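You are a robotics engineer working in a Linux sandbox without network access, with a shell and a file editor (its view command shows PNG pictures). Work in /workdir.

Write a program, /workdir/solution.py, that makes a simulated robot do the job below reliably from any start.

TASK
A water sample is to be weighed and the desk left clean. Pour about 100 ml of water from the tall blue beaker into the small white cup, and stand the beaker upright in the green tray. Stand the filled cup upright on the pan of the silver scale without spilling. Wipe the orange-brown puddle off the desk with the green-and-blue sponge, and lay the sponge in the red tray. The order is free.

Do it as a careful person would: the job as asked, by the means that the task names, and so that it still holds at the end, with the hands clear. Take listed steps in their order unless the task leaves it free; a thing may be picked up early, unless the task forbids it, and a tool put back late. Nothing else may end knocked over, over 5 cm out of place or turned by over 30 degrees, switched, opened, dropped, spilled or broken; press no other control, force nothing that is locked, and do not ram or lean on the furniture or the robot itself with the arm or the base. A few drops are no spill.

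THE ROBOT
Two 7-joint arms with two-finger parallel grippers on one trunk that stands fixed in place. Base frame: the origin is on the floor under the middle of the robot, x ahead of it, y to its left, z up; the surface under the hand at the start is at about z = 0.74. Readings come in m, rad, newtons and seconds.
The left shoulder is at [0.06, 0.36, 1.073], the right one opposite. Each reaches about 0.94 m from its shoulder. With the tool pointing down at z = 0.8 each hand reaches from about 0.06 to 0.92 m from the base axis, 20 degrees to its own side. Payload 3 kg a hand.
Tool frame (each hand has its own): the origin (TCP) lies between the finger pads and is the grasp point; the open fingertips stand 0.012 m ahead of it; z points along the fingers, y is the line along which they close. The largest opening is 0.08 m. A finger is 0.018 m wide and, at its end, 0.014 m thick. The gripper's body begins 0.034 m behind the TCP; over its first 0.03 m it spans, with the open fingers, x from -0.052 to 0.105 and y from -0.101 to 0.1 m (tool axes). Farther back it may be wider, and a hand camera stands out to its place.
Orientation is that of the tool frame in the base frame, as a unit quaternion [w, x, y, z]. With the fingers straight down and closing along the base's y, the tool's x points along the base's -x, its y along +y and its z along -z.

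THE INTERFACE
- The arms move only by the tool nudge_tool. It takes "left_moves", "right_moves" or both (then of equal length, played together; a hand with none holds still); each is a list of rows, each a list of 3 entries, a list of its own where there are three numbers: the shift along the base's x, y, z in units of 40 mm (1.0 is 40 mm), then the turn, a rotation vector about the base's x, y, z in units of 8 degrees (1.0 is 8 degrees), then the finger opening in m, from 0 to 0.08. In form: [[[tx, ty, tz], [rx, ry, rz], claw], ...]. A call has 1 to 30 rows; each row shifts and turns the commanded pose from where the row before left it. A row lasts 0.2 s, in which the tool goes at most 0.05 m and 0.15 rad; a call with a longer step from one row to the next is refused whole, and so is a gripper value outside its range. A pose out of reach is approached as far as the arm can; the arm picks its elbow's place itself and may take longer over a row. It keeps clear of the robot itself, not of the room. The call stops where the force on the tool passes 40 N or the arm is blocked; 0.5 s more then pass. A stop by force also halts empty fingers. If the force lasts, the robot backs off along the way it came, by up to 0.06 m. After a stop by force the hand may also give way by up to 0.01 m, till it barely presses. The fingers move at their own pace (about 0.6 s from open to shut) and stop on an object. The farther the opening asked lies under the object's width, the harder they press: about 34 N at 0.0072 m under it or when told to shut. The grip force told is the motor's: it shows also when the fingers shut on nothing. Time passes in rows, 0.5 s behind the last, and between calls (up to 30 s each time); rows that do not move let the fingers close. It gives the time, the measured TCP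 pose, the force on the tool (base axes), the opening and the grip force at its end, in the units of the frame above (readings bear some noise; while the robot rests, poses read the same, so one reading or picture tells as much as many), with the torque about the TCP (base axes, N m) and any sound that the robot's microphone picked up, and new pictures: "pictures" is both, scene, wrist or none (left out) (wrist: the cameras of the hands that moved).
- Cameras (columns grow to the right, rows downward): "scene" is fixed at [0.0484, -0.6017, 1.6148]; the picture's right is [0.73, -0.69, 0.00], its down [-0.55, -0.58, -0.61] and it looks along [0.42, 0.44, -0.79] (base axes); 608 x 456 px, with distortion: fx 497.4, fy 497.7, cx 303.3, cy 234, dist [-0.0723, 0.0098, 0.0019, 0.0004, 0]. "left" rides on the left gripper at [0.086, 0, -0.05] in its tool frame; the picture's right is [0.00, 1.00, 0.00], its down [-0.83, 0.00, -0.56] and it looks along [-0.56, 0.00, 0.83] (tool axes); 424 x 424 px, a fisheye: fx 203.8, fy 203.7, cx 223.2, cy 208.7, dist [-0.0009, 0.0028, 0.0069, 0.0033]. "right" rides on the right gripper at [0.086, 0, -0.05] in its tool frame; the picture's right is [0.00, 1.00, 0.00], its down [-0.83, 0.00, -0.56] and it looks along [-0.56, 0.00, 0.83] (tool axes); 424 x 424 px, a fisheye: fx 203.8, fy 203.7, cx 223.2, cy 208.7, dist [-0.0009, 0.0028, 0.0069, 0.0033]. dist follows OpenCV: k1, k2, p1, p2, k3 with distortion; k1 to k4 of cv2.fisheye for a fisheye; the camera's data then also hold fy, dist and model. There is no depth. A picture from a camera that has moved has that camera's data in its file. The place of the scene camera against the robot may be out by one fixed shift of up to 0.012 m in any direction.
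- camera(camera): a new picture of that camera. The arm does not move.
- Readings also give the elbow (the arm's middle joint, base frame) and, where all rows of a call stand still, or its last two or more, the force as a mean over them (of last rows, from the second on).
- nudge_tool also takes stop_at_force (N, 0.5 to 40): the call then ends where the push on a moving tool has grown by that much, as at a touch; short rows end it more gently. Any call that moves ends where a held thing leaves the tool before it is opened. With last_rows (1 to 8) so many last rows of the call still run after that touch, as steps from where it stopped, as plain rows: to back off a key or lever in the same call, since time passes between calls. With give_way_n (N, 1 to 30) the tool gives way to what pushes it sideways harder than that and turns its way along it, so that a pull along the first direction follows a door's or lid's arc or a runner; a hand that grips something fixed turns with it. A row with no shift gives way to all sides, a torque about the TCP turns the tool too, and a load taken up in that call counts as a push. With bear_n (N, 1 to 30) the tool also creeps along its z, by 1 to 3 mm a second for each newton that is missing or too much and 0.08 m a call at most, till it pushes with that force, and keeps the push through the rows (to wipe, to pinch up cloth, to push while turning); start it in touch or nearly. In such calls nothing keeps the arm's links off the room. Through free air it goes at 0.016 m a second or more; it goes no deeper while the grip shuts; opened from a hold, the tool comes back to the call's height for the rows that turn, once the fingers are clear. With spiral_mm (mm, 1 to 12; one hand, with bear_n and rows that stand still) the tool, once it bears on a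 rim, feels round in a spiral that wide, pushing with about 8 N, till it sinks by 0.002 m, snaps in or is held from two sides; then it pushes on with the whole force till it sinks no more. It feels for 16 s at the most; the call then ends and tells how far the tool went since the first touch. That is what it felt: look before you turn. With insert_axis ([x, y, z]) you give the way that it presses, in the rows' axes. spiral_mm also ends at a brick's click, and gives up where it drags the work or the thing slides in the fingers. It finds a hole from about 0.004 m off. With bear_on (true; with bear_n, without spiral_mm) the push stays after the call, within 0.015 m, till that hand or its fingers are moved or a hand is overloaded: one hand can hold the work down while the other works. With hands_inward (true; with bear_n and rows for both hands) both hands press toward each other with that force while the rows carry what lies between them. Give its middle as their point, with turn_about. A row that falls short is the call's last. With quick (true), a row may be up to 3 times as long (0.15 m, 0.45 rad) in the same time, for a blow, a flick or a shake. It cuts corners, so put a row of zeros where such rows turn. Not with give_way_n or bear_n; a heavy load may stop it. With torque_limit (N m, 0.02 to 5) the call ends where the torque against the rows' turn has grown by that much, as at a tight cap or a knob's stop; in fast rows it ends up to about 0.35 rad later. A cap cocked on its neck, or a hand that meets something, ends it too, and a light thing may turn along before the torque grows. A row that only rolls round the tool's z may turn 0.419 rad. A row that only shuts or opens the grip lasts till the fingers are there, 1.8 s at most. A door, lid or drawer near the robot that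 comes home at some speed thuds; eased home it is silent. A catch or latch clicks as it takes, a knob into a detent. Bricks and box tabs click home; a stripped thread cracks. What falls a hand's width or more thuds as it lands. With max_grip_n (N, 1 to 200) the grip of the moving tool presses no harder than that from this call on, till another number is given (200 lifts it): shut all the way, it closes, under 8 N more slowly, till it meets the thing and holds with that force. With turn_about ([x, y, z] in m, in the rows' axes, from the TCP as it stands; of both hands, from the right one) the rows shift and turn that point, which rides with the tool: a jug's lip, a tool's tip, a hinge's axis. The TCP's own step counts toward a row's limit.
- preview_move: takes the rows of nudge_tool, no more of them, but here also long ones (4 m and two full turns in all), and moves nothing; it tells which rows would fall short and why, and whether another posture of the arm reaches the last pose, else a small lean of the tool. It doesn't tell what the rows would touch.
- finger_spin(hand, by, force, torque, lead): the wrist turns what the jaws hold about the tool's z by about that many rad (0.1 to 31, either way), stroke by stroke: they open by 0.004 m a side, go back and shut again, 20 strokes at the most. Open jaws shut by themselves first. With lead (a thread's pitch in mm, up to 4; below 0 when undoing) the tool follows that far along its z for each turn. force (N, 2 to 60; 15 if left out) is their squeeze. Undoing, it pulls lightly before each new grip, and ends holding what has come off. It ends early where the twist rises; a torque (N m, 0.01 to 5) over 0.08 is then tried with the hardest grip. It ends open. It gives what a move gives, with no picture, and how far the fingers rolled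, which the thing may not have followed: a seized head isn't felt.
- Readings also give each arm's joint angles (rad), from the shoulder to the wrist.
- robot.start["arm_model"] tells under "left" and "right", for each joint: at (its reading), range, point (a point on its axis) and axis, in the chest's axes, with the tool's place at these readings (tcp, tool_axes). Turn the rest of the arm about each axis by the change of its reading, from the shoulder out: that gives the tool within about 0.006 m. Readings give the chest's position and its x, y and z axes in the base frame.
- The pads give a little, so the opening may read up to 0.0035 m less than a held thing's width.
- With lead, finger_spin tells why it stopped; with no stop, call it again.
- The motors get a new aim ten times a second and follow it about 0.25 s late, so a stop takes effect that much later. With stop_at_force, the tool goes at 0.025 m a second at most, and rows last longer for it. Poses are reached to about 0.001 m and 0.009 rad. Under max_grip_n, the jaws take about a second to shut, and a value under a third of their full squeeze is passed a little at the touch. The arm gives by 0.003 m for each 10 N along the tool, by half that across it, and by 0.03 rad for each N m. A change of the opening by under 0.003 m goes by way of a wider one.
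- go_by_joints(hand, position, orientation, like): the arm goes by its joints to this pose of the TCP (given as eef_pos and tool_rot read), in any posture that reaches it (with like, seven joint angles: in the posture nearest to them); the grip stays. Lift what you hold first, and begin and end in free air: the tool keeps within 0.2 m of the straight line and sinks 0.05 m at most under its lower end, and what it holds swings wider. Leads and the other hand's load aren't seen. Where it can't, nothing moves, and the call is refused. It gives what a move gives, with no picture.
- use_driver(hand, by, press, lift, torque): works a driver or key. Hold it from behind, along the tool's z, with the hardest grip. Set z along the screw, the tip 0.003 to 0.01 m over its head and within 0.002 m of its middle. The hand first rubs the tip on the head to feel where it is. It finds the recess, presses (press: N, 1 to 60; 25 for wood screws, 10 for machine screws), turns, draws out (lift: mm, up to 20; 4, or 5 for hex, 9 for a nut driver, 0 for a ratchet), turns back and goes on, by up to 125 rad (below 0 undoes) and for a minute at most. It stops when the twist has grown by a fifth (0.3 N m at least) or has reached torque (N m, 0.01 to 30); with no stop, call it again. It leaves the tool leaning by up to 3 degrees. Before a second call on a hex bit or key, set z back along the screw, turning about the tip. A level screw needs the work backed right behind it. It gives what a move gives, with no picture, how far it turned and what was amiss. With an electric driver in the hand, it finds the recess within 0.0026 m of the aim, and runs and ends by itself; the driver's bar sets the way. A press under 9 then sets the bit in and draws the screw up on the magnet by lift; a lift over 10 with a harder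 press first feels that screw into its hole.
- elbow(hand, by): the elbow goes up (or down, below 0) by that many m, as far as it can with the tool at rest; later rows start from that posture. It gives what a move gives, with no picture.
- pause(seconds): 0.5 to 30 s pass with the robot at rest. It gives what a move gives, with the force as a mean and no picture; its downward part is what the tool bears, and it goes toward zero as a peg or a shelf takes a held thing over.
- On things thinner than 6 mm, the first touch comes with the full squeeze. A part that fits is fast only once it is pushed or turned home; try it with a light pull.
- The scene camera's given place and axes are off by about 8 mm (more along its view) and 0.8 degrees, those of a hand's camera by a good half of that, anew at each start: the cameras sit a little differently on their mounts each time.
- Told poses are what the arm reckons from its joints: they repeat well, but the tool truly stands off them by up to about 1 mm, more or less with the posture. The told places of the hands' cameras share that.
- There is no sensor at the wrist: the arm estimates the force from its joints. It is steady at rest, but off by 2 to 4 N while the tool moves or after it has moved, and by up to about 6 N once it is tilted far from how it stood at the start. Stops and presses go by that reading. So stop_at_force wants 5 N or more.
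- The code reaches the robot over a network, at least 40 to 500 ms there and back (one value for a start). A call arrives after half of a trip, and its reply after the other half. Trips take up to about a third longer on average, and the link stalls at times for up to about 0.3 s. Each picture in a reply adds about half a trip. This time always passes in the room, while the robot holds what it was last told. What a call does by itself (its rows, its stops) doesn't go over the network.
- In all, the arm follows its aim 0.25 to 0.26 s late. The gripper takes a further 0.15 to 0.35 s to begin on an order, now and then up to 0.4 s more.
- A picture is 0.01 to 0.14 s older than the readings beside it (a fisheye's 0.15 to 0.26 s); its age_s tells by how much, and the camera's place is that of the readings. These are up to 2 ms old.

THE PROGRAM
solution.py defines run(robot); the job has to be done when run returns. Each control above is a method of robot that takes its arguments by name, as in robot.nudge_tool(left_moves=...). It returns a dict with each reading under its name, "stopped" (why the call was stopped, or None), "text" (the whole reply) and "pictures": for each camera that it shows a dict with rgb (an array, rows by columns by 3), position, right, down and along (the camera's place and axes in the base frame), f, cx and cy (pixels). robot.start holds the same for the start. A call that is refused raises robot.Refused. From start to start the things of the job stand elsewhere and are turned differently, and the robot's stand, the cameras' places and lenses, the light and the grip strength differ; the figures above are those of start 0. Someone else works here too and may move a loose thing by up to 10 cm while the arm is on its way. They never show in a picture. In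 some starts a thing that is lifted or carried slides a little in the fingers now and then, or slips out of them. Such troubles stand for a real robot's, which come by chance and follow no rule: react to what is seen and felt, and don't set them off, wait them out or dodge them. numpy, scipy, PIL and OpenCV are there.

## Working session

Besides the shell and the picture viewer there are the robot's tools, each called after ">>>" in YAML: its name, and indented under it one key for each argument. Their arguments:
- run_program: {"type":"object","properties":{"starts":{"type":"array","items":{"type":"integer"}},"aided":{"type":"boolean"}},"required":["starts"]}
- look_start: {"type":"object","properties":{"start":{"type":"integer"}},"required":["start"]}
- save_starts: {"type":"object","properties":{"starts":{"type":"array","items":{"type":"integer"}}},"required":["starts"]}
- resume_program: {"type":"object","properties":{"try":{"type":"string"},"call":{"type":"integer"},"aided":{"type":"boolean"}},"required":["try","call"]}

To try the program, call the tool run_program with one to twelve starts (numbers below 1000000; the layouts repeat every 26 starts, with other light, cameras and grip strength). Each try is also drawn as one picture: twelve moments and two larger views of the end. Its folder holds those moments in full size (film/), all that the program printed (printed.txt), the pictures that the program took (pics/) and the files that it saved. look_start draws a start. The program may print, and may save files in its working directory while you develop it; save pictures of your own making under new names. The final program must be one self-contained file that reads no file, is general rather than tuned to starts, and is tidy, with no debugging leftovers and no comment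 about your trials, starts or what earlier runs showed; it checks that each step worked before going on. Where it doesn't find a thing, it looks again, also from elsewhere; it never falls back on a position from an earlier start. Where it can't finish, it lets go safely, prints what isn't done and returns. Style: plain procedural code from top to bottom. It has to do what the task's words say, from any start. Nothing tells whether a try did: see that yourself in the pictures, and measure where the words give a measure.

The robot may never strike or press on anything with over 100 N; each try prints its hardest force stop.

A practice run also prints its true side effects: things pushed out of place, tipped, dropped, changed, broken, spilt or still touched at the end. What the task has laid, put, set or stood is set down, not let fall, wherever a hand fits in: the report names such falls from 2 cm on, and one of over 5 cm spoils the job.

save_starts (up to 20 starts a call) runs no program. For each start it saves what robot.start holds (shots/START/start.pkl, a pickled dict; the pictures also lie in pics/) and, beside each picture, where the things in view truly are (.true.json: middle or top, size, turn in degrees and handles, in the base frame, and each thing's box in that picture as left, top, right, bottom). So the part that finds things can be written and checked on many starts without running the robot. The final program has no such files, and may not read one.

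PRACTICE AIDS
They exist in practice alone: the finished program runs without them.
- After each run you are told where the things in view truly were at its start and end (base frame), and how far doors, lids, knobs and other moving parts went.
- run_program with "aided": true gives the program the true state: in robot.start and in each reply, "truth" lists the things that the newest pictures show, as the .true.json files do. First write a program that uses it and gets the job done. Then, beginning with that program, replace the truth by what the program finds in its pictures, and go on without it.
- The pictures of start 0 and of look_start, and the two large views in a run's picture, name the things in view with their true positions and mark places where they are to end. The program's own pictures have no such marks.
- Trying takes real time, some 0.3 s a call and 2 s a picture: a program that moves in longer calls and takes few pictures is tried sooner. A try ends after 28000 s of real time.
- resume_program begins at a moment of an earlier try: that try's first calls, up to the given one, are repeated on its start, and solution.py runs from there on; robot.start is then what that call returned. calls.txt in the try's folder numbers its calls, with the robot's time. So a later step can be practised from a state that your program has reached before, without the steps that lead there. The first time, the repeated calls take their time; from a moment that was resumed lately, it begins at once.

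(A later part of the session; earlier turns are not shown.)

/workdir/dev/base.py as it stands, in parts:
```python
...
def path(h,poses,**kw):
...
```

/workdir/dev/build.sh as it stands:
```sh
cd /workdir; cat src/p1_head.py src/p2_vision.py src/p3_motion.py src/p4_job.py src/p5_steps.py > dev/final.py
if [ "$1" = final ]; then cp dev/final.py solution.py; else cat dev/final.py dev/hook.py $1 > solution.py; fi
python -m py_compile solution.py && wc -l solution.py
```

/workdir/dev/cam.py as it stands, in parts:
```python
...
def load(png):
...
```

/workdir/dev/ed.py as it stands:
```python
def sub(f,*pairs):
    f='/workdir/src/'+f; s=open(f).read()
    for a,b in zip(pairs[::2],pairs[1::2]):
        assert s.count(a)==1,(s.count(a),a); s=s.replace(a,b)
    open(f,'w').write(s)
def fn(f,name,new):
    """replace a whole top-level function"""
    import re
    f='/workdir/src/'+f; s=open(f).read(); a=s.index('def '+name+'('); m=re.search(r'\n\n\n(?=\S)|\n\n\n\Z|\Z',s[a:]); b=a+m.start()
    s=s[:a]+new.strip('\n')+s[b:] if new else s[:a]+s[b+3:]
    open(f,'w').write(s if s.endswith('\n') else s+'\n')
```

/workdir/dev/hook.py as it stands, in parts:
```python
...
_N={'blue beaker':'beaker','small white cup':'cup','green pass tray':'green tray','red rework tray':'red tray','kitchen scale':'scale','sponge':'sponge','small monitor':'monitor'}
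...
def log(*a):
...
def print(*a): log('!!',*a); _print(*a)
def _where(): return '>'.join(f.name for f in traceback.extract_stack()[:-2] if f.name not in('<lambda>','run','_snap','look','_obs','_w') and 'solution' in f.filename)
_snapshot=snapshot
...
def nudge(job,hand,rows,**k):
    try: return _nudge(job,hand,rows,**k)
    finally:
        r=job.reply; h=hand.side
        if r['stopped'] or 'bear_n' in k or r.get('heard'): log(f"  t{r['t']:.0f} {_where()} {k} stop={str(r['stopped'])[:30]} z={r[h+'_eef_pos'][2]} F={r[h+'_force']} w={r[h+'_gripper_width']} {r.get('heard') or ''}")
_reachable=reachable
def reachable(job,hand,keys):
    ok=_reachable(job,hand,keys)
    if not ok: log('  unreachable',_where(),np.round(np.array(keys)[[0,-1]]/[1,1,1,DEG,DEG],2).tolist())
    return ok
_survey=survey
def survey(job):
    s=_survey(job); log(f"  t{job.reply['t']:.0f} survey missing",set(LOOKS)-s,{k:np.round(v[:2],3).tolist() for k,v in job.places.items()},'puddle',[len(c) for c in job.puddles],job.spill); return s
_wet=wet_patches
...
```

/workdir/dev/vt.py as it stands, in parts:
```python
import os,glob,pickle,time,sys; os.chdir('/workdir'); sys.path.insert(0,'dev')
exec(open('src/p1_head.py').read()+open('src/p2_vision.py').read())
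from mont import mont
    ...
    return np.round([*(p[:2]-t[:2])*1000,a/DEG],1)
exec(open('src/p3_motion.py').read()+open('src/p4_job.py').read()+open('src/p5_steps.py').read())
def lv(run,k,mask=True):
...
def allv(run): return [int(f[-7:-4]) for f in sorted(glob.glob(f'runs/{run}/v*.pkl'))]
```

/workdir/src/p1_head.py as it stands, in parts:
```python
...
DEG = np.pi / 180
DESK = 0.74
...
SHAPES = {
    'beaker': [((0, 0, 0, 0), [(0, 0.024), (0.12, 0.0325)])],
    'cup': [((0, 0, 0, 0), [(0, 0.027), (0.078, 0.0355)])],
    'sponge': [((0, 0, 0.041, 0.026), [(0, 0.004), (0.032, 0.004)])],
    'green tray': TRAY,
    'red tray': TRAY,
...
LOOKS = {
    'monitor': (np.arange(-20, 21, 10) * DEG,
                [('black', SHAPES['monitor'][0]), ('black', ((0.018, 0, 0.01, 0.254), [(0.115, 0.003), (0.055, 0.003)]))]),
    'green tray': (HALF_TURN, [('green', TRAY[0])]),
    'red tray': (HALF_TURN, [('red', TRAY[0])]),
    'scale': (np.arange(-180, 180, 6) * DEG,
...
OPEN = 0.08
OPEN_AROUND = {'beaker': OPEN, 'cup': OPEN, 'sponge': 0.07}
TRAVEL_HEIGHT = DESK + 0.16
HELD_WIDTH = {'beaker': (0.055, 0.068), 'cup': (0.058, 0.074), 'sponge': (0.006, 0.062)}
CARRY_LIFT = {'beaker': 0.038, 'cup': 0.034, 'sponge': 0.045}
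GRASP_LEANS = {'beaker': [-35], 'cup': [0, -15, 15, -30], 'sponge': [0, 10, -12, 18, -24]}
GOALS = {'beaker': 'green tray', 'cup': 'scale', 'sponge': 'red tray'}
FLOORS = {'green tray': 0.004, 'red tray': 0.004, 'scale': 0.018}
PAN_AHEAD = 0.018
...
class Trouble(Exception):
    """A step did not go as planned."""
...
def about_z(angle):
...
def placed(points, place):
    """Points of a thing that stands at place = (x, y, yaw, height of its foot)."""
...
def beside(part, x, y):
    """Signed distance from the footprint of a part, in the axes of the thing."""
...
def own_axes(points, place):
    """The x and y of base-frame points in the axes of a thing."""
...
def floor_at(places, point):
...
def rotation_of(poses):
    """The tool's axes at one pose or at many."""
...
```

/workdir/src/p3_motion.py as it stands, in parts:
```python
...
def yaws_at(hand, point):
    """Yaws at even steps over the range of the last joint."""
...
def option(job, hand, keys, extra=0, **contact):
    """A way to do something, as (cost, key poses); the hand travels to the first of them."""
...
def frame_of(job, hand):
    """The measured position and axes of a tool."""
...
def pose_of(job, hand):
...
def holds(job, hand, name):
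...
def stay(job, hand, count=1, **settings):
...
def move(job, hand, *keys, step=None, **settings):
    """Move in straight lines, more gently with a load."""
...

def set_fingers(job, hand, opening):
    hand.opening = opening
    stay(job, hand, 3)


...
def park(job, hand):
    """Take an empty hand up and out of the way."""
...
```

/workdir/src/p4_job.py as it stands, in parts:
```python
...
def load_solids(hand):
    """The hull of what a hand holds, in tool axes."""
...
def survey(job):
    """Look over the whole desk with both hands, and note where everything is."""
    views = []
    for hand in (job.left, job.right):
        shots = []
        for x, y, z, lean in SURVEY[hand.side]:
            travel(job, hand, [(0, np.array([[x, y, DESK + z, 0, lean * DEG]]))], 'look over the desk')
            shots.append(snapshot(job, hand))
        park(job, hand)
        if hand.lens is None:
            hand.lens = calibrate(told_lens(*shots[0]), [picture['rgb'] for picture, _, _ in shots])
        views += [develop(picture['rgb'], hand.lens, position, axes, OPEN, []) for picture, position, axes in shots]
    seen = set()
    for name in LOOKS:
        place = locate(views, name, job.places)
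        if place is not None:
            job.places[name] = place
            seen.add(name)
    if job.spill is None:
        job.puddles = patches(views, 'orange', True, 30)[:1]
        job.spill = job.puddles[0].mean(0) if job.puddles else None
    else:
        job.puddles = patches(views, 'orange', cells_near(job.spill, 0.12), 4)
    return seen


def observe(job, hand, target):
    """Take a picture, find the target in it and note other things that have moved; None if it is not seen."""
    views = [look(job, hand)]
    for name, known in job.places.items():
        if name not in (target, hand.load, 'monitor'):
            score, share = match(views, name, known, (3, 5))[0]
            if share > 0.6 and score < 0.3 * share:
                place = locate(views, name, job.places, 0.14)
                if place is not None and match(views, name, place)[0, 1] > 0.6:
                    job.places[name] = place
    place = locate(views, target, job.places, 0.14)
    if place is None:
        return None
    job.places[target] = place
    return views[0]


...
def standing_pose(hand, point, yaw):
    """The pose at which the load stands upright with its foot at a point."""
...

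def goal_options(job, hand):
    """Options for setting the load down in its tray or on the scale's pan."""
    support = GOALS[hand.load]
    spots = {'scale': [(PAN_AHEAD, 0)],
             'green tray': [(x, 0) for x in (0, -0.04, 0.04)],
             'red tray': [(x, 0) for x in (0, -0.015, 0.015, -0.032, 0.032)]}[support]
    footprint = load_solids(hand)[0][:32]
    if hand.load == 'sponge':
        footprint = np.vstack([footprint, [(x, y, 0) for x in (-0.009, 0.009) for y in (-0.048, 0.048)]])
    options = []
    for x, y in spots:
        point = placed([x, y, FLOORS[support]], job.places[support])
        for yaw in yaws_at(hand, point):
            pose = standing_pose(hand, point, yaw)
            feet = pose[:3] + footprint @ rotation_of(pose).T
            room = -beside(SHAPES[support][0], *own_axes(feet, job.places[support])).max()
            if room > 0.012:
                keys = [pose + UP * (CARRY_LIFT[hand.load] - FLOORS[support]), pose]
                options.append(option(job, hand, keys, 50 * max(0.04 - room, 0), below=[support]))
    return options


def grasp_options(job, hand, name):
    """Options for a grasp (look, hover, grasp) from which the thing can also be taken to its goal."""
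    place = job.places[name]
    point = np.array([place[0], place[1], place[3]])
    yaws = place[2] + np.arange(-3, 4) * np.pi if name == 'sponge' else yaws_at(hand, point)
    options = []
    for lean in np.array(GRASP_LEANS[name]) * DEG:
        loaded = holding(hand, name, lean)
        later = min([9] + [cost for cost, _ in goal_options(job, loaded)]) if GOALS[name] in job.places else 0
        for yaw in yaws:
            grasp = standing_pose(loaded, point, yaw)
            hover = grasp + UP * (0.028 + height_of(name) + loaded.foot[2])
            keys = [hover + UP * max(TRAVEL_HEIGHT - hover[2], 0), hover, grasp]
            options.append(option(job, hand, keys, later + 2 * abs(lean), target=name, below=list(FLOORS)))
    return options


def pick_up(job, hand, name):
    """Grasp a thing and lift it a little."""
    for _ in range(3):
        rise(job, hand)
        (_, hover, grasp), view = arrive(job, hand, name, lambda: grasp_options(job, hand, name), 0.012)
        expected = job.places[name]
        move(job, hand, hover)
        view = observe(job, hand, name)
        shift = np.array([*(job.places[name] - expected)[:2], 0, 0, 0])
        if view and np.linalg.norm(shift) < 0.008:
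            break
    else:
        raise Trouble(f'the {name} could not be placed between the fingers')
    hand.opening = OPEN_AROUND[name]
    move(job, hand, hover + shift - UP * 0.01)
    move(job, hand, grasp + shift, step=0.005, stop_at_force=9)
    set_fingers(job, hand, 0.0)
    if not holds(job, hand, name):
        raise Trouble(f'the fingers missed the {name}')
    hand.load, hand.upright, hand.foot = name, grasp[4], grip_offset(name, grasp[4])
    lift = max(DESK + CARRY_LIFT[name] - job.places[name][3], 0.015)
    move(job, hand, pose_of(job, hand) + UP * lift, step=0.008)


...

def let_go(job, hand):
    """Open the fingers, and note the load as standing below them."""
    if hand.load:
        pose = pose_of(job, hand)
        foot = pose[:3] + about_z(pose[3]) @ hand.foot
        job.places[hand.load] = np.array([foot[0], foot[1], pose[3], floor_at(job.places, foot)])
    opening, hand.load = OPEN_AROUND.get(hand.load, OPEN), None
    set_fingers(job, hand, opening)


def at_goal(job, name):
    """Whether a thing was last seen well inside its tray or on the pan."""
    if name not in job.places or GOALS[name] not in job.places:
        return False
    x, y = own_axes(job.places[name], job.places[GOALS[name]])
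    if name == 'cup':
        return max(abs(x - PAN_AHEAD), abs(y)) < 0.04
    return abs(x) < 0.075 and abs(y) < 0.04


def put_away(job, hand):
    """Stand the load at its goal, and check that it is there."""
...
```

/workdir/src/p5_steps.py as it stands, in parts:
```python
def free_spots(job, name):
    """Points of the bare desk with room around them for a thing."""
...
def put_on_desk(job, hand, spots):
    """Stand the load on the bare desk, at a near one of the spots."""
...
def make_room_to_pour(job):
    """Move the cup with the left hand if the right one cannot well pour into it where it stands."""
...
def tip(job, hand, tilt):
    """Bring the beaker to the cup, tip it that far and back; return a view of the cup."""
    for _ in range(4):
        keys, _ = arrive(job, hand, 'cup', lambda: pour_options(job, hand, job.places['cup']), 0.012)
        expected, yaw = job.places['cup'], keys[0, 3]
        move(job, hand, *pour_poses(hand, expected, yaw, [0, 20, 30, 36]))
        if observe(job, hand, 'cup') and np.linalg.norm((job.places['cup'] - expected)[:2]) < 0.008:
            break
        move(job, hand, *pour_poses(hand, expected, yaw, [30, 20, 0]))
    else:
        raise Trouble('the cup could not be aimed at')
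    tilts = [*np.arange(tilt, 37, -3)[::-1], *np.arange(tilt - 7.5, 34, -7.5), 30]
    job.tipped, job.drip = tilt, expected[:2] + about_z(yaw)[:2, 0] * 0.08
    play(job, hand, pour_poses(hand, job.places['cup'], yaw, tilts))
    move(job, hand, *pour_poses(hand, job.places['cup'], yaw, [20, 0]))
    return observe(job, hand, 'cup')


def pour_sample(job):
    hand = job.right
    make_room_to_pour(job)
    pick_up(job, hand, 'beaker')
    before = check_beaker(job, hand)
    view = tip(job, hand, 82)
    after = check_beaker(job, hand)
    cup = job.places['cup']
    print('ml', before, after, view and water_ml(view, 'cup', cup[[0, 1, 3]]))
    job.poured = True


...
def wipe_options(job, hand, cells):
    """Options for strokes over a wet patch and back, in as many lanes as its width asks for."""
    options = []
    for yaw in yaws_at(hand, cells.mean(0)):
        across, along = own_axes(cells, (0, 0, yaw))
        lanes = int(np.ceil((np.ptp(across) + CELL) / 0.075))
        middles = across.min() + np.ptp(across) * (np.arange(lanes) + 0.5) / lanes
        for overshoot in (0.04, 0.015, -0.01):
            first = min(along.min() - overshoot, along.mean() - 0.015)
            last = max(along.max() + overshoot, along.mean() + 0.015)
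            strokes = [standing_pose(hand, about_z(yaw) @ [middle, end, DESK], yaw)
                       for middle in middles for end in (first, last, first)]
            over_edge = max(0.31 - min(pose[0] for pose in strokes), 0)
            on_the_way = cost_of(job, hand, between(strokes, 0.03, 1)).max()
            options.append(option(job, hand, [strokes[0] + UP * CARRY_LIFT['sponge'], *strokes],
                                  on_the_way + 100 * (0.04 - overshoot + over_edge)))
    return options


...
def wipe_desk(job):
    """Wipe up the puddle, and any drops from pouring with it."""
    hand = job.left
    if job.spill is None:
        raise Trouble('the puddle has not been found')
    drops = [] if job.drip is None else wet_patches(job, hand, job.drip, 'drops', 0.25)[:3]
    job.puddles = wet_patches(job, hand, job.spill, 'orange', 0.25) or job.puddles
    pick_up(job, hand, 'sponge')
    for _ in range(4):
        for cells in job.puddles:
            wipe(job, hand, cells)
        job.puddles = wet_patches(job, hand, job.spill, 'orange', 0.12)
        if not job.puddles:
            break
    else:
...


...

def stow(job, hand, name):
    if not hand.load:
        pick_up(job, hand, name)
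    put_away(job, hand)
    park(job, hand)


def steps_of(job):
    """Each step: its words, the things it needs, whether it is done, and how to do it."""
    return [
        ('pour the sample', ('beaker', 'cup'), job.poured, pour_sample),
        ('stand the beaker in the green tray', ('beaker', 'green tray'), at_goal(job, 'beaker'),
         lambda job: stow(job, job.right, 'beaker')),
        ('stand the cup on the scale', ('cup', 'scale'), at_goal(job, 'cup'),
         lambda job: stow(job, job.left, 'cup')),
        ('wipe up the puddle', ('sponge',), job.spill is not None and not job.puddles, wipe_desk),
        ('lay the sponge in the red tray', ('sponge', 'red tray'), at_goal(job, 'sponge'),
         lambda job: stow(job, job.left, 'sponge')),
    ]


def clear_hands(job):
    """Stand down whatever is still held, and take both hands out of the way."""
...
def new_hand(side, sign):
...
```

View /workdir/dev/v.png

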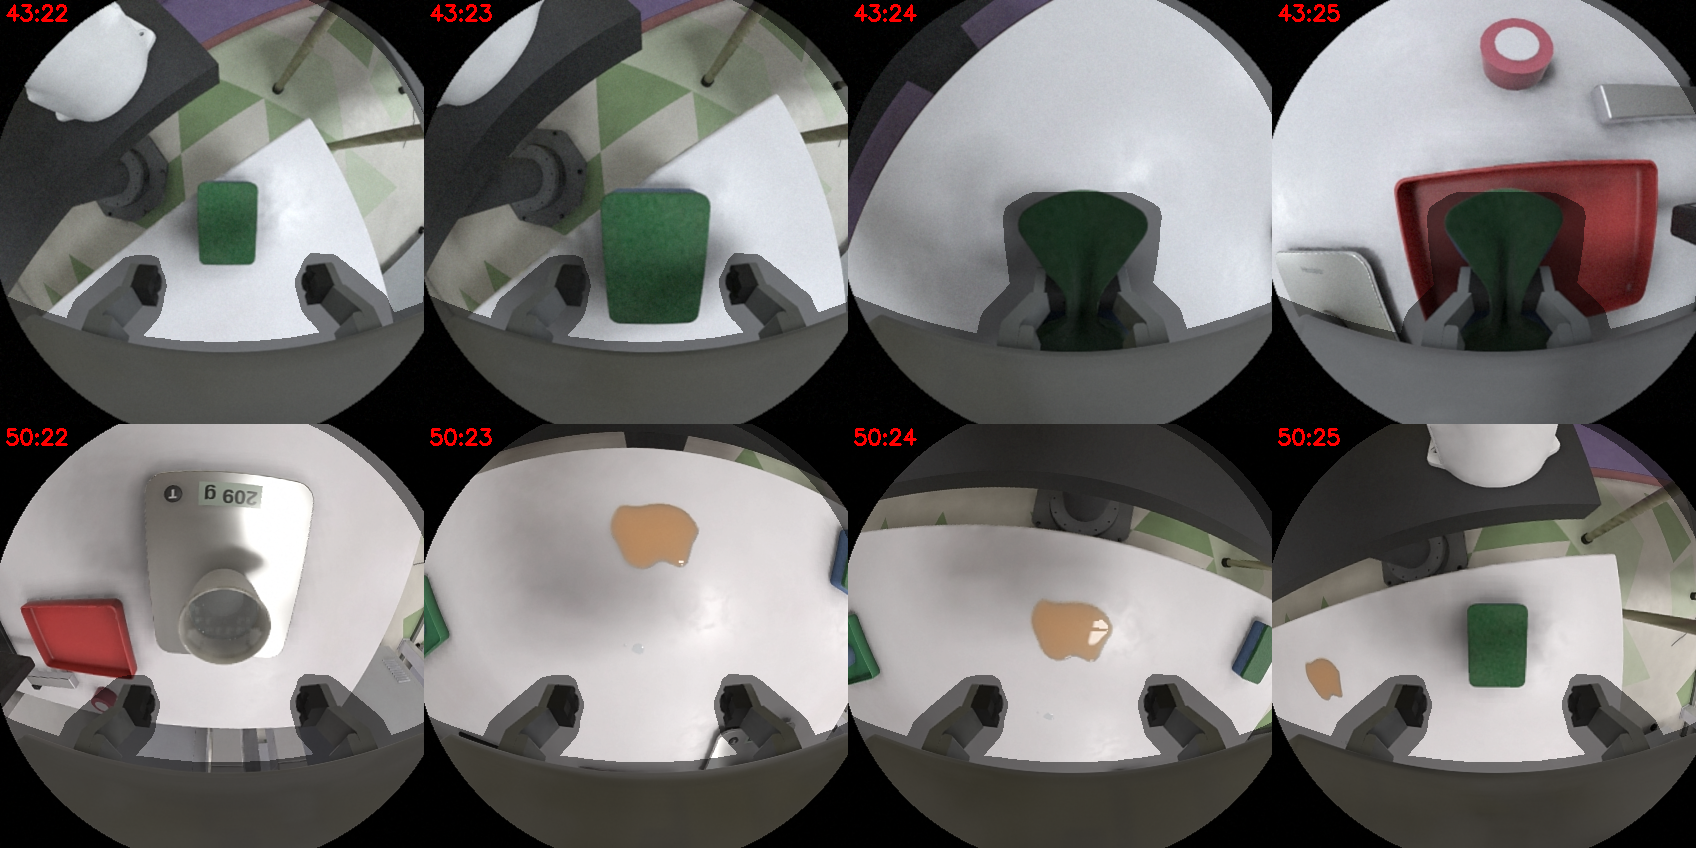

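View /workdir/runs/018_start43/film.png

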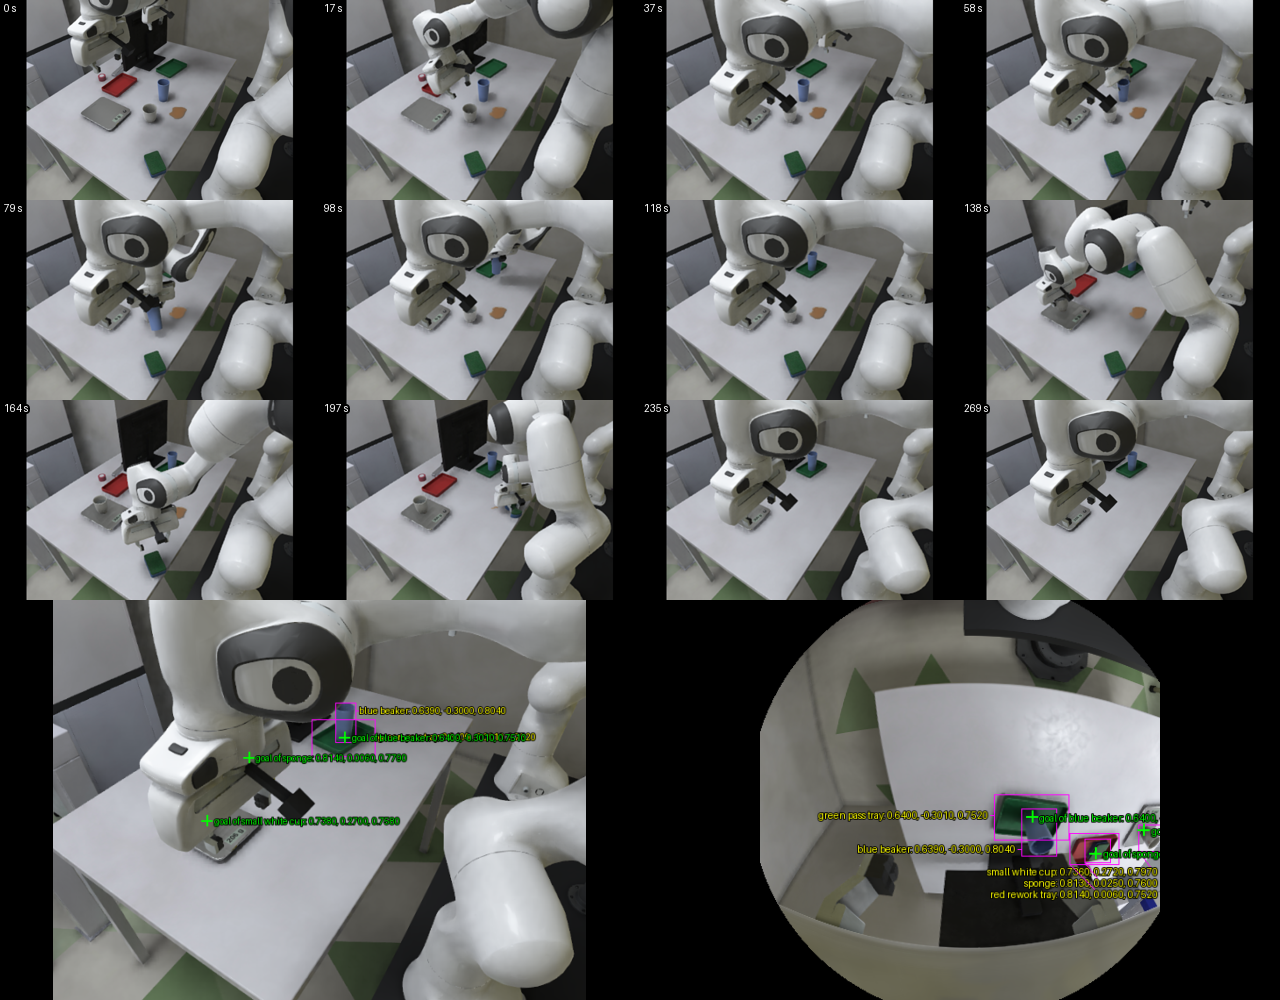

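```bash
cd /workdir; grep -n -E "^ *(1[2-5][0-9]) " runs/018_start43/calls.txt | cut -c1-200 | sed -n 1,30p; python - <<'E'
import pickle
for k in (24,25,26,28,31):
    d=pickle.load(open(f'/workdir/runs/018_start43/v{k:03d}.pkl','rb'))
    print(k,d['t'],d['pose'].round(3),[ {a:t[a] for a in t if a in('name','centre','yaw','tilt','top_z','size')} for t in d['truth'] if t['name'] in('sponge','red rework tray')])
E
```

```text
120:120 238.2 s nudge_tool
121:121 238.6 s preview_move
122:122 240.6 s nudge_tool
123:123 241.7 s nudge_tool
124:124 242.3 s preview_move
125:125 244.2 s nudge_tool
126:126 245.4 s nudge_tool
127:127 246.0 s preview_move
128:128 248.3 s nudge_tool
129:129 249.4 s nudge_tool
130:130 250.0 s preview_move
131:131 253.6 s nudge_tool
132:132 254.1 s preview_move
133:133 255.8 s nudge_tool
134:134 256.9 s nudge_tool
135:135 257.5 s preview_move
136:136 259.6 s nudge_tool
137:137 260.7 s nudge_tool
138:138 261.2 s preview_move
139:139 263.7 s nudge_tool
140:140 264.8 s nudge_tool
141:141 265.4 s preview_move
142:142 268.5 s nudge_tool
24 211.3 [ 0.474  0.008  0.807 -0.717 -0.424] [{'name': 'sponge', 'centre': [0.475, 0.007, 0.797], 'top_z': 0.817}, {'name': 'red rework tray', 'centre': [0.82, 0.04, 0.752], 'size': [0.2, 0.13, 0.025], 'yaw': 90.0, 'tilt': 0}]
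25 218.5 [ 0.823  0.069  0.807 -3.241 -0.415] [{'name': 'sponge', 'centre': [0.821, 0.07, 0.795], 'top_z': 0.817}, {'name': 'red rework tray', 'centre': [0.82, 0.04, 0.752], 'size': [0.2, 0.13, 0.025], 'yaw': 90.0, 'tilt': 0}]
26 241.7 [ 0.399  0.301  1.08   0.004 -0.   ] [{'name': 'sponge', 'centre': [0.813, 0.025, 0.76], 'top_z': 0.776}, {'name': 'red rework tray', 'centre': [0.814, 0.006, 0.752], 'size': [0.2, 0.13, 0.025], 'yaw': 91.0, 'tilt': 0}]
28 249.4 [ 0.45   0.039  1.02   0.004 -0.094] [{'name': 'sponge', 'centre': [0.813, 0.025, 0.76], 'top_z': 0.776}, {'name': 'red rework tray', 'centre': [0.814, 0.006, 0.752], 'size': [0.2, 0.13, 0.025], 'yaw': 91.0, 'tilt': 0}]
31 264.8 [ 0.449 -0.14   1.02  -0.    -0.094] [{'name': 'sponge', 'centre': [0.813, 0.025, 0.76], 'top_z': 0.776}, {'name': 'red rework tray', 'centre': [0.814, 0.006, 0.752], 'size': [0.2, 0.13, 0.025], 'yaw': 91.0, 'tilt': 0}]
```

```bash
cd /workdir; sed -n 104,120p runs/018_start43/calls.txt; cp solution.py dev/sol_dev_018.py; cat > solution.py <<'E'
import numpy as np
def run(robot):
    r=robot.start
    def rep(r):
        print(round(r['t'],1),r['left_eef_pos'],r['left_force'],r['left_gripper_width'],r['stopped'],[(t['name'],t['centre']) for t in r.get('truth') or [] if t['name'] in('sponge','red rework tray')])
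    rep(r); print(r['text'][:900])
    r=robot.nudge_tool(left_moves=[[[0,0,0],[0,0,0],0.0]],pictures='both'); rep(r)
    r=robot.pause(seconds=3)
    r=robot.nudge_tool(left_moves=[[[0,0,0],[0,0,0],0.0]],pictures='both'); rep(r)
E
```

```text
104 206.4 s nudge_tool
105 208.1 s nudge_tool
106 208.5 s preview_move
107 210.2 s nudge_tool
108 211.3 s nudge_tool
109 211.9 s preview_move
110 217.4 s nudge_tool
111 218.5 s nudge_tool
112 220.1 s nudge_tool
113 223.1 s nudge_tool
114 225.4 s nudge_tool
115 227.8 s nudge_tool
116 228.2 s preview_move
117 235.2 s nudge_tool
118 236.7 s nudge_tool
119 237.1 s preview_move
120 238.2 s nudge_tool
```

>>> resume_program:
  try: "018_start43"
  call: 113
  aided: true

```text
start 43: the program ran to its end; ended at 230 s after 3 calls; force stops 0; side effects: sponge is still touched; picture: runs/019_start43/film.png
truly, at the start (base frame, m): blue beaker middle [0.523, 0.006, 0.8], turned 177.0 degrees; small white cup middle [0.497, 0.178, 0.779], turned 62.0 degrees; green pass tray middle [0.64, -0.301, 0.752], turned 81.0 degrees; kitchen scale pan top [0.738, 0.27, 0.758], turned -90.0 degrees; sponge middle [0.333, 0.386, 0.756]; red rework tray middle [0.82, 0.04, 0.752], turned 90.0 degrees; small monitor middle [0.83, -0.304, 0.932], turned 90.0 degrees; guide rail middle [0.948, -0.099, 0.751], turned 98.0 degrees; kitchen scale tare button middle [0.634, 0.215, 0.759], slid to -0.0 (shut 0.0, open 0.002)
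truly, at the end (base frame, m): blue beaker middle [0.639, -0.3, 0.804], turned -36.0 degrees; small white cup middle [0.736, 0.272, 0.797], turned 62.0 degrees; green pass tray middle [0.64, -0.301, 0.752], turned 81.0 degrees; kitchen scale pan top [0.738, 0.27, 0.758], turned -90.0 degrees; sponge middle [0.817, 0.054, 0.762]; red rework tray middle [0.818, 0.033, 0.752], turned 90.0 degrees; wire spool middle [0.969, 0.046, 0.755], turned 90.0 degrees; guide rail middle [0.948, -0.099, 0.751], turned 98.0 degrees; kitchen scale middle [0.72, 0.27, 0.749], turned -90.0 degrees; kitchen scale tare button middle [0.634, 0.215, 0.759], slid to -0.0 (shut 0.0, open 0.002); small monitor middle [0.83, -0.304, 0.932], turned 90.0 degrees
truly, parts that move: kitchen scale tare button slides from 0 (shut) to 2 (open) mm: -0 at the start, -0 to -0 on the way, -0 at the end
223.1 [0.8198, 0.0717, 0.7836] [1.9, 1.3, 4.5] 0.0046 stopped in row 11 (left hand): the force on the tool changed by as much as was asked; the commanded pose now lies on the row's line, as far along as the tool got [('sponge', [0.817, 0.055, 0.762]), ('red rework tray', [0.818, 0.033, 0.752])]
t: 223.1
left_eef_pos: [0.8198, 0.0717, 0.7836]
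left_tool_rot: [0.011, 0.977, -0.05, 0.206]
left_force: [1.9, 1.3, 4.5]
left_wrist_torque: [-0.16, 0.22, -0.12]
left_gripper_width: 0.0046
left_gripper_force: 26.6
left_joint angles: [0.037, 1.171, 0.48, 1.19, -0.939, 0.572, -2.354]
left_elbow: [0.3779, 0.3102, 1.1291]
right_eef_pos: [0.3702, -0.4792, 1.1194]
right_tool_rot: [0.0, -0.002, 1.0, 0.002]
right_force: [-0.7, 0.6, 0.2]
right_wrist_torque: [0.22, -0.05, -0.11]
right_gripper_width: 0.0799
right_gripper_force: 0.2
right_joint angles: [-0.188, -0.726, -0.15, 2.599, -0.101, 1.267, -0.274]
right_elbow: [-0.089, -0.344, 1.363]
left joints allow a turn about the tool's z of: [1.396, -5.236]
chest position: [-0.0003, -0.0, 1.0731]
chest axes: [[1.0, 0.0, 0.0002], [0.0, 1.0, 0.0], [-0.0002, 0.0, 1.0]]
stopped in row 11 (left hand): the force on the tool changed by as much as was asked; the
224.2 [0.8197, 0.0714, 0.7835] [0.9, 1.9, 2.9] 0.0046 None [('sponge', [0.817, 0.055, 0.762]), ('red rework tray', [0.818, 0.033, 0.752])]
229.6 [0.8195, 0.0709, 0.7835] [-0.1, 0.8, 3.7] 0.0046 None [('sponge', [0.817, 0.054, 0.762]), ('red rework tray', [0.818, 0.033, 0.752])]
```

```bash
cd /workdir; ls runs/019_start43/pics; python - <<'E'
import cv2,glob,numpy as np
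fs=sorted(glob.glob('/workdir/runs/019_start43/pics/*left.png'))[-1:]+sorted(glob.glob('/workdir/runs/019_start43/pics/*scene.png'))[-1:]
ims=[cv2.imread(f) for f in fs]
a=cv2.resize(ims[0],None,fx=1.8,fy=1.8); b=cv2.resize(ims[1][60:260,80:380],(1145,763))
cv2.imwrite('/workdir/dev/v.png',np.hstack([a,b]))
E
```

```text
144_left.json
144_left.png
144_scene.json
144_scene.png
146_left.json
146_left.png
146_scene.json
146_scene.png
```

View /workdir/dev/v.png

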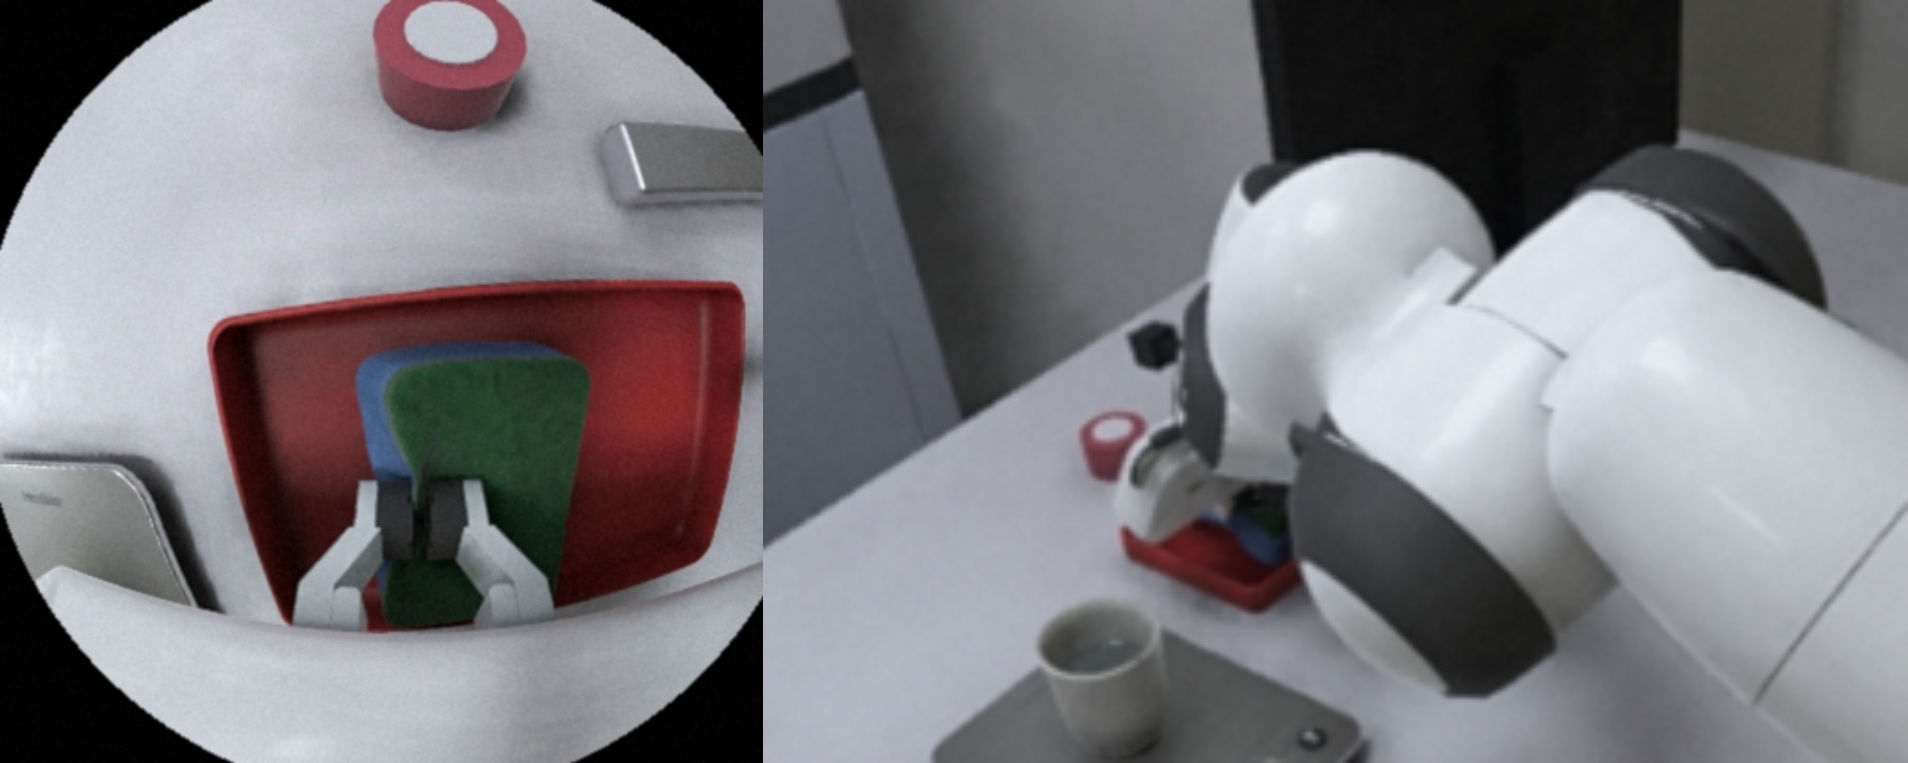

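```bash
cd /workdir; grep -n "" runs/018_start43/calls.txt | sed -n 78,100p | tr '\n' ';'; cat > solution.py <<'E'
import numpy as np
def run(robot):
    r=robot.start
    def rep(r,w=''):
        print(w,round(r['t'],1),r['left_eef_pos'],r['left_force'],r['left_gripper_width'],r['left_gripper_force'],str(r['stopped'])[:20],[(t['centre'],t['top_z']) for t in r.get('truth') or [] if t['name'] in('sponge',)])
    rep(r)
    for g in (6,9,12,16,22,200):
        r=robot.nudge_tool(left_moves=[[[0,0,0],[0,0,0],0.0]]*3,max_grip_n=g,pictures='wrist'); rep(r,g)
E
```

```text
78:78 152.1 s nudge_tool;79:79 152.5 s preview_move;80:80 155.6 s nudge_tool;81:81 156.6 s nudge_tool;82:82 157.3 s preview_move;83:83 159.2 s nudge_tool;84:84 160.3 s nudge_tool;85:85 161.1 s preview_move;86:86 164.0 s nudge_tool;87:87 165.1 s nudge_tool;88:88 167.0 s nudge_tool;89:89 168.1 s nudge_tool;90:90 170.1 s nudge_tool;91:91 172.2 s nudge_tool;92:92 175.0 s nudge_tool;93:93 177.1 s nudge_tool;94:94 177.6 s preview_move;95:95 180.7 s nudge_tool;96:96 181.8 s nudge_tool;97:97 185.7 s nudge_tool;98:98 187.4 s nudge_tool;99:99 189.2 s nudge_tool;100:100 193.1 s nudge_tool;
```

>>> resume_program:
  try: "018_start43"
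  call: 91
  aided: true

```text
start 43: the program ran to its end; ended at 185 s after 6 calls; force stops 0; side effects: sponge is still touched; sponge was laid on the spill, not wiped over it; picture: runs/020_start43/film.png
truly, at the start (base frame, m): blue beaker middle [0.523, 0.006, 0.8], turned 177.0 degrees; small white cup middle [0.497, 0.178, 0.779], turned 62.0 degrees; green pass tray middle [0.64, -0.301, 0.752], turned 81.0 degrees; kitchen scale pan top [0.738, 0.27, 0.758], turned -90.0 degrees; sponge middle [0.333, 0.386, 0.756]; red rework tray middle [0.82, 0.04, 0.752], turned 90.0 degrees; small monitor middle [0.83, -0.304, 0.932], turned 90.0 degrees; guide rail middle [0.948, -0.099, 0.751], turned 98.0 degrees; kitchen scale tare button middle [0.634, 0.215, 0.759], slid to -0.0 (shut 0.0, open 0.002)
truly, at the end (base frame, m): blue beaker middle [0.639, -0.3, 0.804], turned -36.0 degrees; small white cup middle [0.736, 0.272, 0.797], turned 62.0 degrees; green pass tray middle [0.64, -0.301, 0.752], turned 81.0 degrees; kitchen scale pan top [0.738, 0.27, 0.758], turned -90.0 degrees; sponge middle [0.334, 0.387, 0.757]; red rework tray middle [0.82, 0.04, 0.752], turned 90.0 degrees; kitchen scale tare button middle [0.634, 0.215, 0.759], slid to -0.0 (shut 0.0, open 0.002); kitchen scale middle [0.72, 0.27, 0.749], turned -90.0 degrees
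truly, parts that move: kitchen scale tare button slides from 0 (shut) to 2 (open) mm: -0 at the start, -0 to -0 on the way, -0 at the end
 172.2 [0.3326, 0.3882, 0.7619] [0.6, 1.2, 1.5] 0.0699 0.2 None [([0.333, 0.386, 0.756], 0.772)]
6 175.2 [0.3321, 0.3882, 0.7622] [1.1, 1.6, 0.8] 0.0559 3.2 None [([0.334, 0.387, 0.756], 0.772)]
9 177.0 [0.3321, 0.388, 0.763] [1.1, 2.6, 0.5] 0.0489 5.6 None [([0.334, 0.387, 0.756], 0.773)]
12 178.6 [0.3321, 0.3879, 0.7626] [0.7, 0.1, 2.3] 0.0413 7.8 None [([0.334, 0.387, 0.756], 0.773)]
16 180.3 [0.3323, 0.3878, 0.7627] [0.7, 1.2, 3.2] 0.0338 9.8 None [([0.334, 0.387, 0.757], 0.773)]
22 182.0 [0.3323, 0.388, 0.7632] [-0.9, 0.8, 4.4] 0.0246 16.5 None [([0.334, 0.387, 0.757], 0.773)]
200 184.2 [0.3326, 0.3884, 0.7635] [-0.2, 0.8, 5.4] 0.0165 37.0 None [([0.334, 0.387, 0.757], 0.774)]
```

```bash
cd /workdir/src; cat > /tmp/e.py <<'E'
from ed import *
sub('p1_head.py',
"HELD_WIDTH = {'beaker': (0.055, 0.068), 'cup': (0.058, 0.074), 'sponge': (0.006, 0.062)}\n",
"HELD_WIDTH = {'beaker': (0.055, 0.068), 'cup': (0.058, 0.074), 'sponge': (0.012, 0.062)}\nGRIP_FORCE = {'beaker': 200, 'cup': 200, 'sponge': 19}\n")
fn('p3_motion.py','set_fingers','''
def set_fingers(job, hand, opening, **settings):
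    hand.opening = opening
    stay(job, hand, 3, **settings)
''')
sub('p4_job.py',
"    set_fingers(job, hand, 0.0)\n","    set_fingers(job, hand, 0.0, max_grip_n=GRIP_FORCE[name])\n",
"later = min([9] + [cost","later = min([40] + [cost")
fn('p4_job.py','goal_options','''
def goal_options(job, hand):
    """Options for setting the load down in its tray or on the scale's pan; the sponge may go in one end first."""
    support = GOALS[hand.load]
    spots = {'scale': [0], 'green tray': [0, -0.04, 0.04], 'red tray': [0, -0.015, 0.015, -0.032, 0.032]}[support]
    footprint, slants = load_solids(hand)[0][:32], [0]
    if hand.load == 'sponge':
        footprint = np.vstack([footprint, [(x, y, 0) for x in (-0.009, 0.009) for y in (-0.048, 0.048)]])
        slants = np.array([0, -8, 8, -16, 16]) * DEG
    options = []
    for x in spots:
        point = placed([x + PAN_AHEAD * (support == 'scale'), 0, FLOORS[support]], job.places[support])
        for yaw in yaws_at(hand, point):
            pose = standing_pose(hand, point, yaw)
            feet = pose[:3] + footprint @ rotation_of(pose).T
            room = -beside(SHAPES[support][0], *own_axes(feet, job.places[support])).max()
            for slant in slants if room > 0.012 else []:
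                keys = [pose + [0, 0, lift + 0.045 * abs(slant), 0, slant]
                        for lift in (CARRY_LIFT[hand.load] - FLOORS[support], 0)]
                options.append(option(job, hand, keys, 50 * max(0.04 - room, 0) + 25 * abs(slant), below=[support]))
    return options
''')
fn('p4_job.py','let_go','''
def let_go(job, hand):
    """Open the fingers, only a little if they have lost their load, and note the load as standing below them."""
    name, hand.load = hand.load, None
    if name:
        pose = pose_of(job, hand)
        foot = pose[:3] + about_z(pose[3]) @ hand.foot
        job.places[name] = np.array([foot[0], foot[1], pose[3], floor_at(job.places, foot)])
    width = job.reply[hand.side + '_gripper_width']
    set_fingers(job, hand, width + 0.012 if width < 0.012 else max(OPEN_AROUND.get(name, OPEN), min(width, OPEN)))
''')
sub('p5_steps.py',
"""            strokes = [standing_pose(hand, about_z(yaw) @ [middle, end, DESK], yaw)
                       for middle in middles for end in (first, last, first)]
""","""            strokes = [standing_pose(hand, about_z(yaw) @ [middle, last if index % 2 else first, DESK], yaw)
                       for index, middle in enumerate(np.repeat(middles, 3))]
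""",
"""    pick_up(job, hand, 'sponge')
    for _ in range(4):""","""    pick_up(job, hand, 'sponge')
    for _ in range(4):""")
fn('p5_steps.py','clear_hands','''
def stand_down(job, hand):
    """Turn the load upright and stand it on the desk."""
    pose = pose_of(job, hand)
    move(job, hand, [*pose[:2], pose[2] + 0.005 + 0.06 * abs(pose[4] - hand.upright), pose[3], hand.upright])
    put_on_desk(job, hand, free_spots(job, hand.load))


def clear_hands(job):
    """Stand down whatever is still held, and take both hands out of the way."""
    for hand in (job.left, job.right):
        if hand.load and holds(job, hand, hand.load):
            attempt(job, f'stand the {hand.load} down', stand_down, hand)
        attempt(job, f'open the {hand.side} hand', let_go, hand)
        attempt(job, f'take the {hand.side} hand away', park, hand)


def draw_back(job, hand):
    """Bring a hand from where it starts to its resting place, by way of the desk's near edge."""
    pose = pose_of(job, hand)
    move(job, hand, [min(pose[0], 0.4), *pose[1:]])
    park(job, hand)


def attempt(job, words, action, *arguments):
    """Do something and tell whether it worked; if not, say why."""
    try:
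        action(job, *arguments)
        return True
    except (Trouble, job.robot.Refused) as trouble:
        print(f'Trying to {words}: {trouble}')
        return False
''')
fn('p5_steps.py','stow','''
def stow(job, hand, name):
    need(job, name, GOALS[name])
    if not hand.load:
        pick_up(job, hand, name)
    put_away(job, hand)
    park(job, hand)
''')
fn('p5_steps.py','steps_of','''
def steps_of(job):
    """Each step by its words: whether it is done, the action that does it and that action's arguments."""
    return {
        'pour the sample': (job.poured, pour_sample),
        'stand the beaker in the green tray': (at_goal(job, 'beaker'), stow, job.right, 'beaker'),
        'stand the cup on the scale': (at_goal(job, 'cup'), stow, job.left, 'cup'),
        'wipe up the puddle': (job.spill is not None and not job.puddles, wipe_desk),
        'lay the sponge in the red tray': (at_goal(job, 'sponge'), stow, job.left, 'sponge'),
    }
''')
fn('p5_steps.py','run','''
def run(robot):
    job = SimpleNamespace(robot=robot, reply=robot.start, left=new_hand('left', 1), right=new_hand('right', -1),
                          places={}, puddles=[], spill=None, drip=None, poured=False, full_ml=None, tilt=None)
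    for hand in (job.left, job.right):
        attempt(job, f'draw the {hand.side} hand back', draw_back, hand)
    tries = dict.fromkeys(steps_of(job), 4)
    for _ in range(12):
        if not attempt(job, 'look over the desk', survey):
            clear_hands(job)
        if all(done or not tries[words] for words, (done, *_) in steps_of(job).items()):
            break
        for words in tries:
            done, *action = steps_of(job)[words]
            if not done and tries[words]:
                tries[words] -= 1
                if not attempt(job, words, *action):
                    break
        clear_hands(job)
    undone = [words for words, (done, *_) in steps_of(job).items() if not done]
    print('Not done: ' + '; '.join(undone) if undone else 'Done.')
''')
sub('p4_job.py',"def observe(job","""def need(job, *names):
    for name in names:
        if name not in job.places:
            raise Trouble(f'the {name} has not been found')


def observe(job""","""    seen = set()
""","","""            seen.add(name)
""","","""    return seen
""","")
sub('p5_steps.py',"""    hand = job.right
    make_room_to_pour(job)""","""    hand = job.right
    need(job, 'beaker', 'cup')
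    make_room_to_pour(job)""","""    hand = job.left
    if job.spill is None:""","""    hand = job.left
    need(job, 'sponge')
    if job.spill is None:""","job.tipped, job.drip = tilt,","job.tilt, job.drip = tilt,")
E
PYTHONPATH=../dev python /tmp/e.py; cd ..; python - <<'E'
s=open('dev/hook.py').read()
s=s.replace("""    s=_survey(job); log(f"  t{job.reply['t']:.0f} survey missing",set(LOOKS)-s,""","""    old=dict(job.places); s=_survey(job); log(f"  t{job.reply['t']:.0f} survey missing",[k for k in LOOKS if job.places.get(k) is old.get(k)],""")
s=s.replace("""        r=job.reply; h=hand.side
""","""        r=job.reply; h=hand.side
        t=[t for t in r.get('truth') or [] if _N.get(t['name'])==hand.load] if hand.load else []
        if t:
            p,a=frame_of(job,hand); o=(np.array(t[0]['centre'])-p)@a*1000
            if _last[0]!=hand.load or np.linalg.norm(o-_last[1])>2.5:
                log(f"  t{r['t']:.0f} {'HOLD' if _last[0]!=hand.load else 'SLID'} {hand.load} {_where()}",np.round(o,1),'tilt',t[0].get('tilt'),'top',round((t[0].get('top_z',0)-t[0]['centre'][2])*1000),'lean',round((pose_of(job,hand)[4]-hand.upright)/DEG),'w',r[h+'_gripper_width']); _last[:]=hand.load,o
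        elif not hand.load: _last[0]=None
""").replace("_n=[0]","_n=[0]; _last=[None,0]").replace("'_obs','_w')","'_obs','_w','attempt','play','nudge')")
open('dev/hook.py','w').write(s)
E
sh dev/build.sh; python - <<'E'
import sys; sys.path.insert(0,'/workdir/dev')
from vt import *
for s in (38,43,50):
    run=f'018_start{s}'
    for k in allv(run):
        d=pickle.load(open(f'runs/{run}/v{k:03d}.pkl','rb'))
        if 'put_away' in d['where'] and d['side']=='left' and not d['load']: print(s,k,d['where']); break
E
```

```text
1141 solution.py
38 21 stow>put_away>observe
43 19 stow>put_away>observe
50 22 stow>put_away>observe
```

```bash
cd /workdir/src; cat > /tmp/e.py <<'E'
from ed import *
sub('p4_job.py',"    if name not in job.places or GOALS[name] not in job.places:","    if name not in job.places or GOALS[name] not in job.places or name in (job.left.load, job.right.load):")
E
PYTHONPATH=../dev python /tmp/e.py; cd ..; sh dev/build.sh
```

```text
1141 solution.py
```

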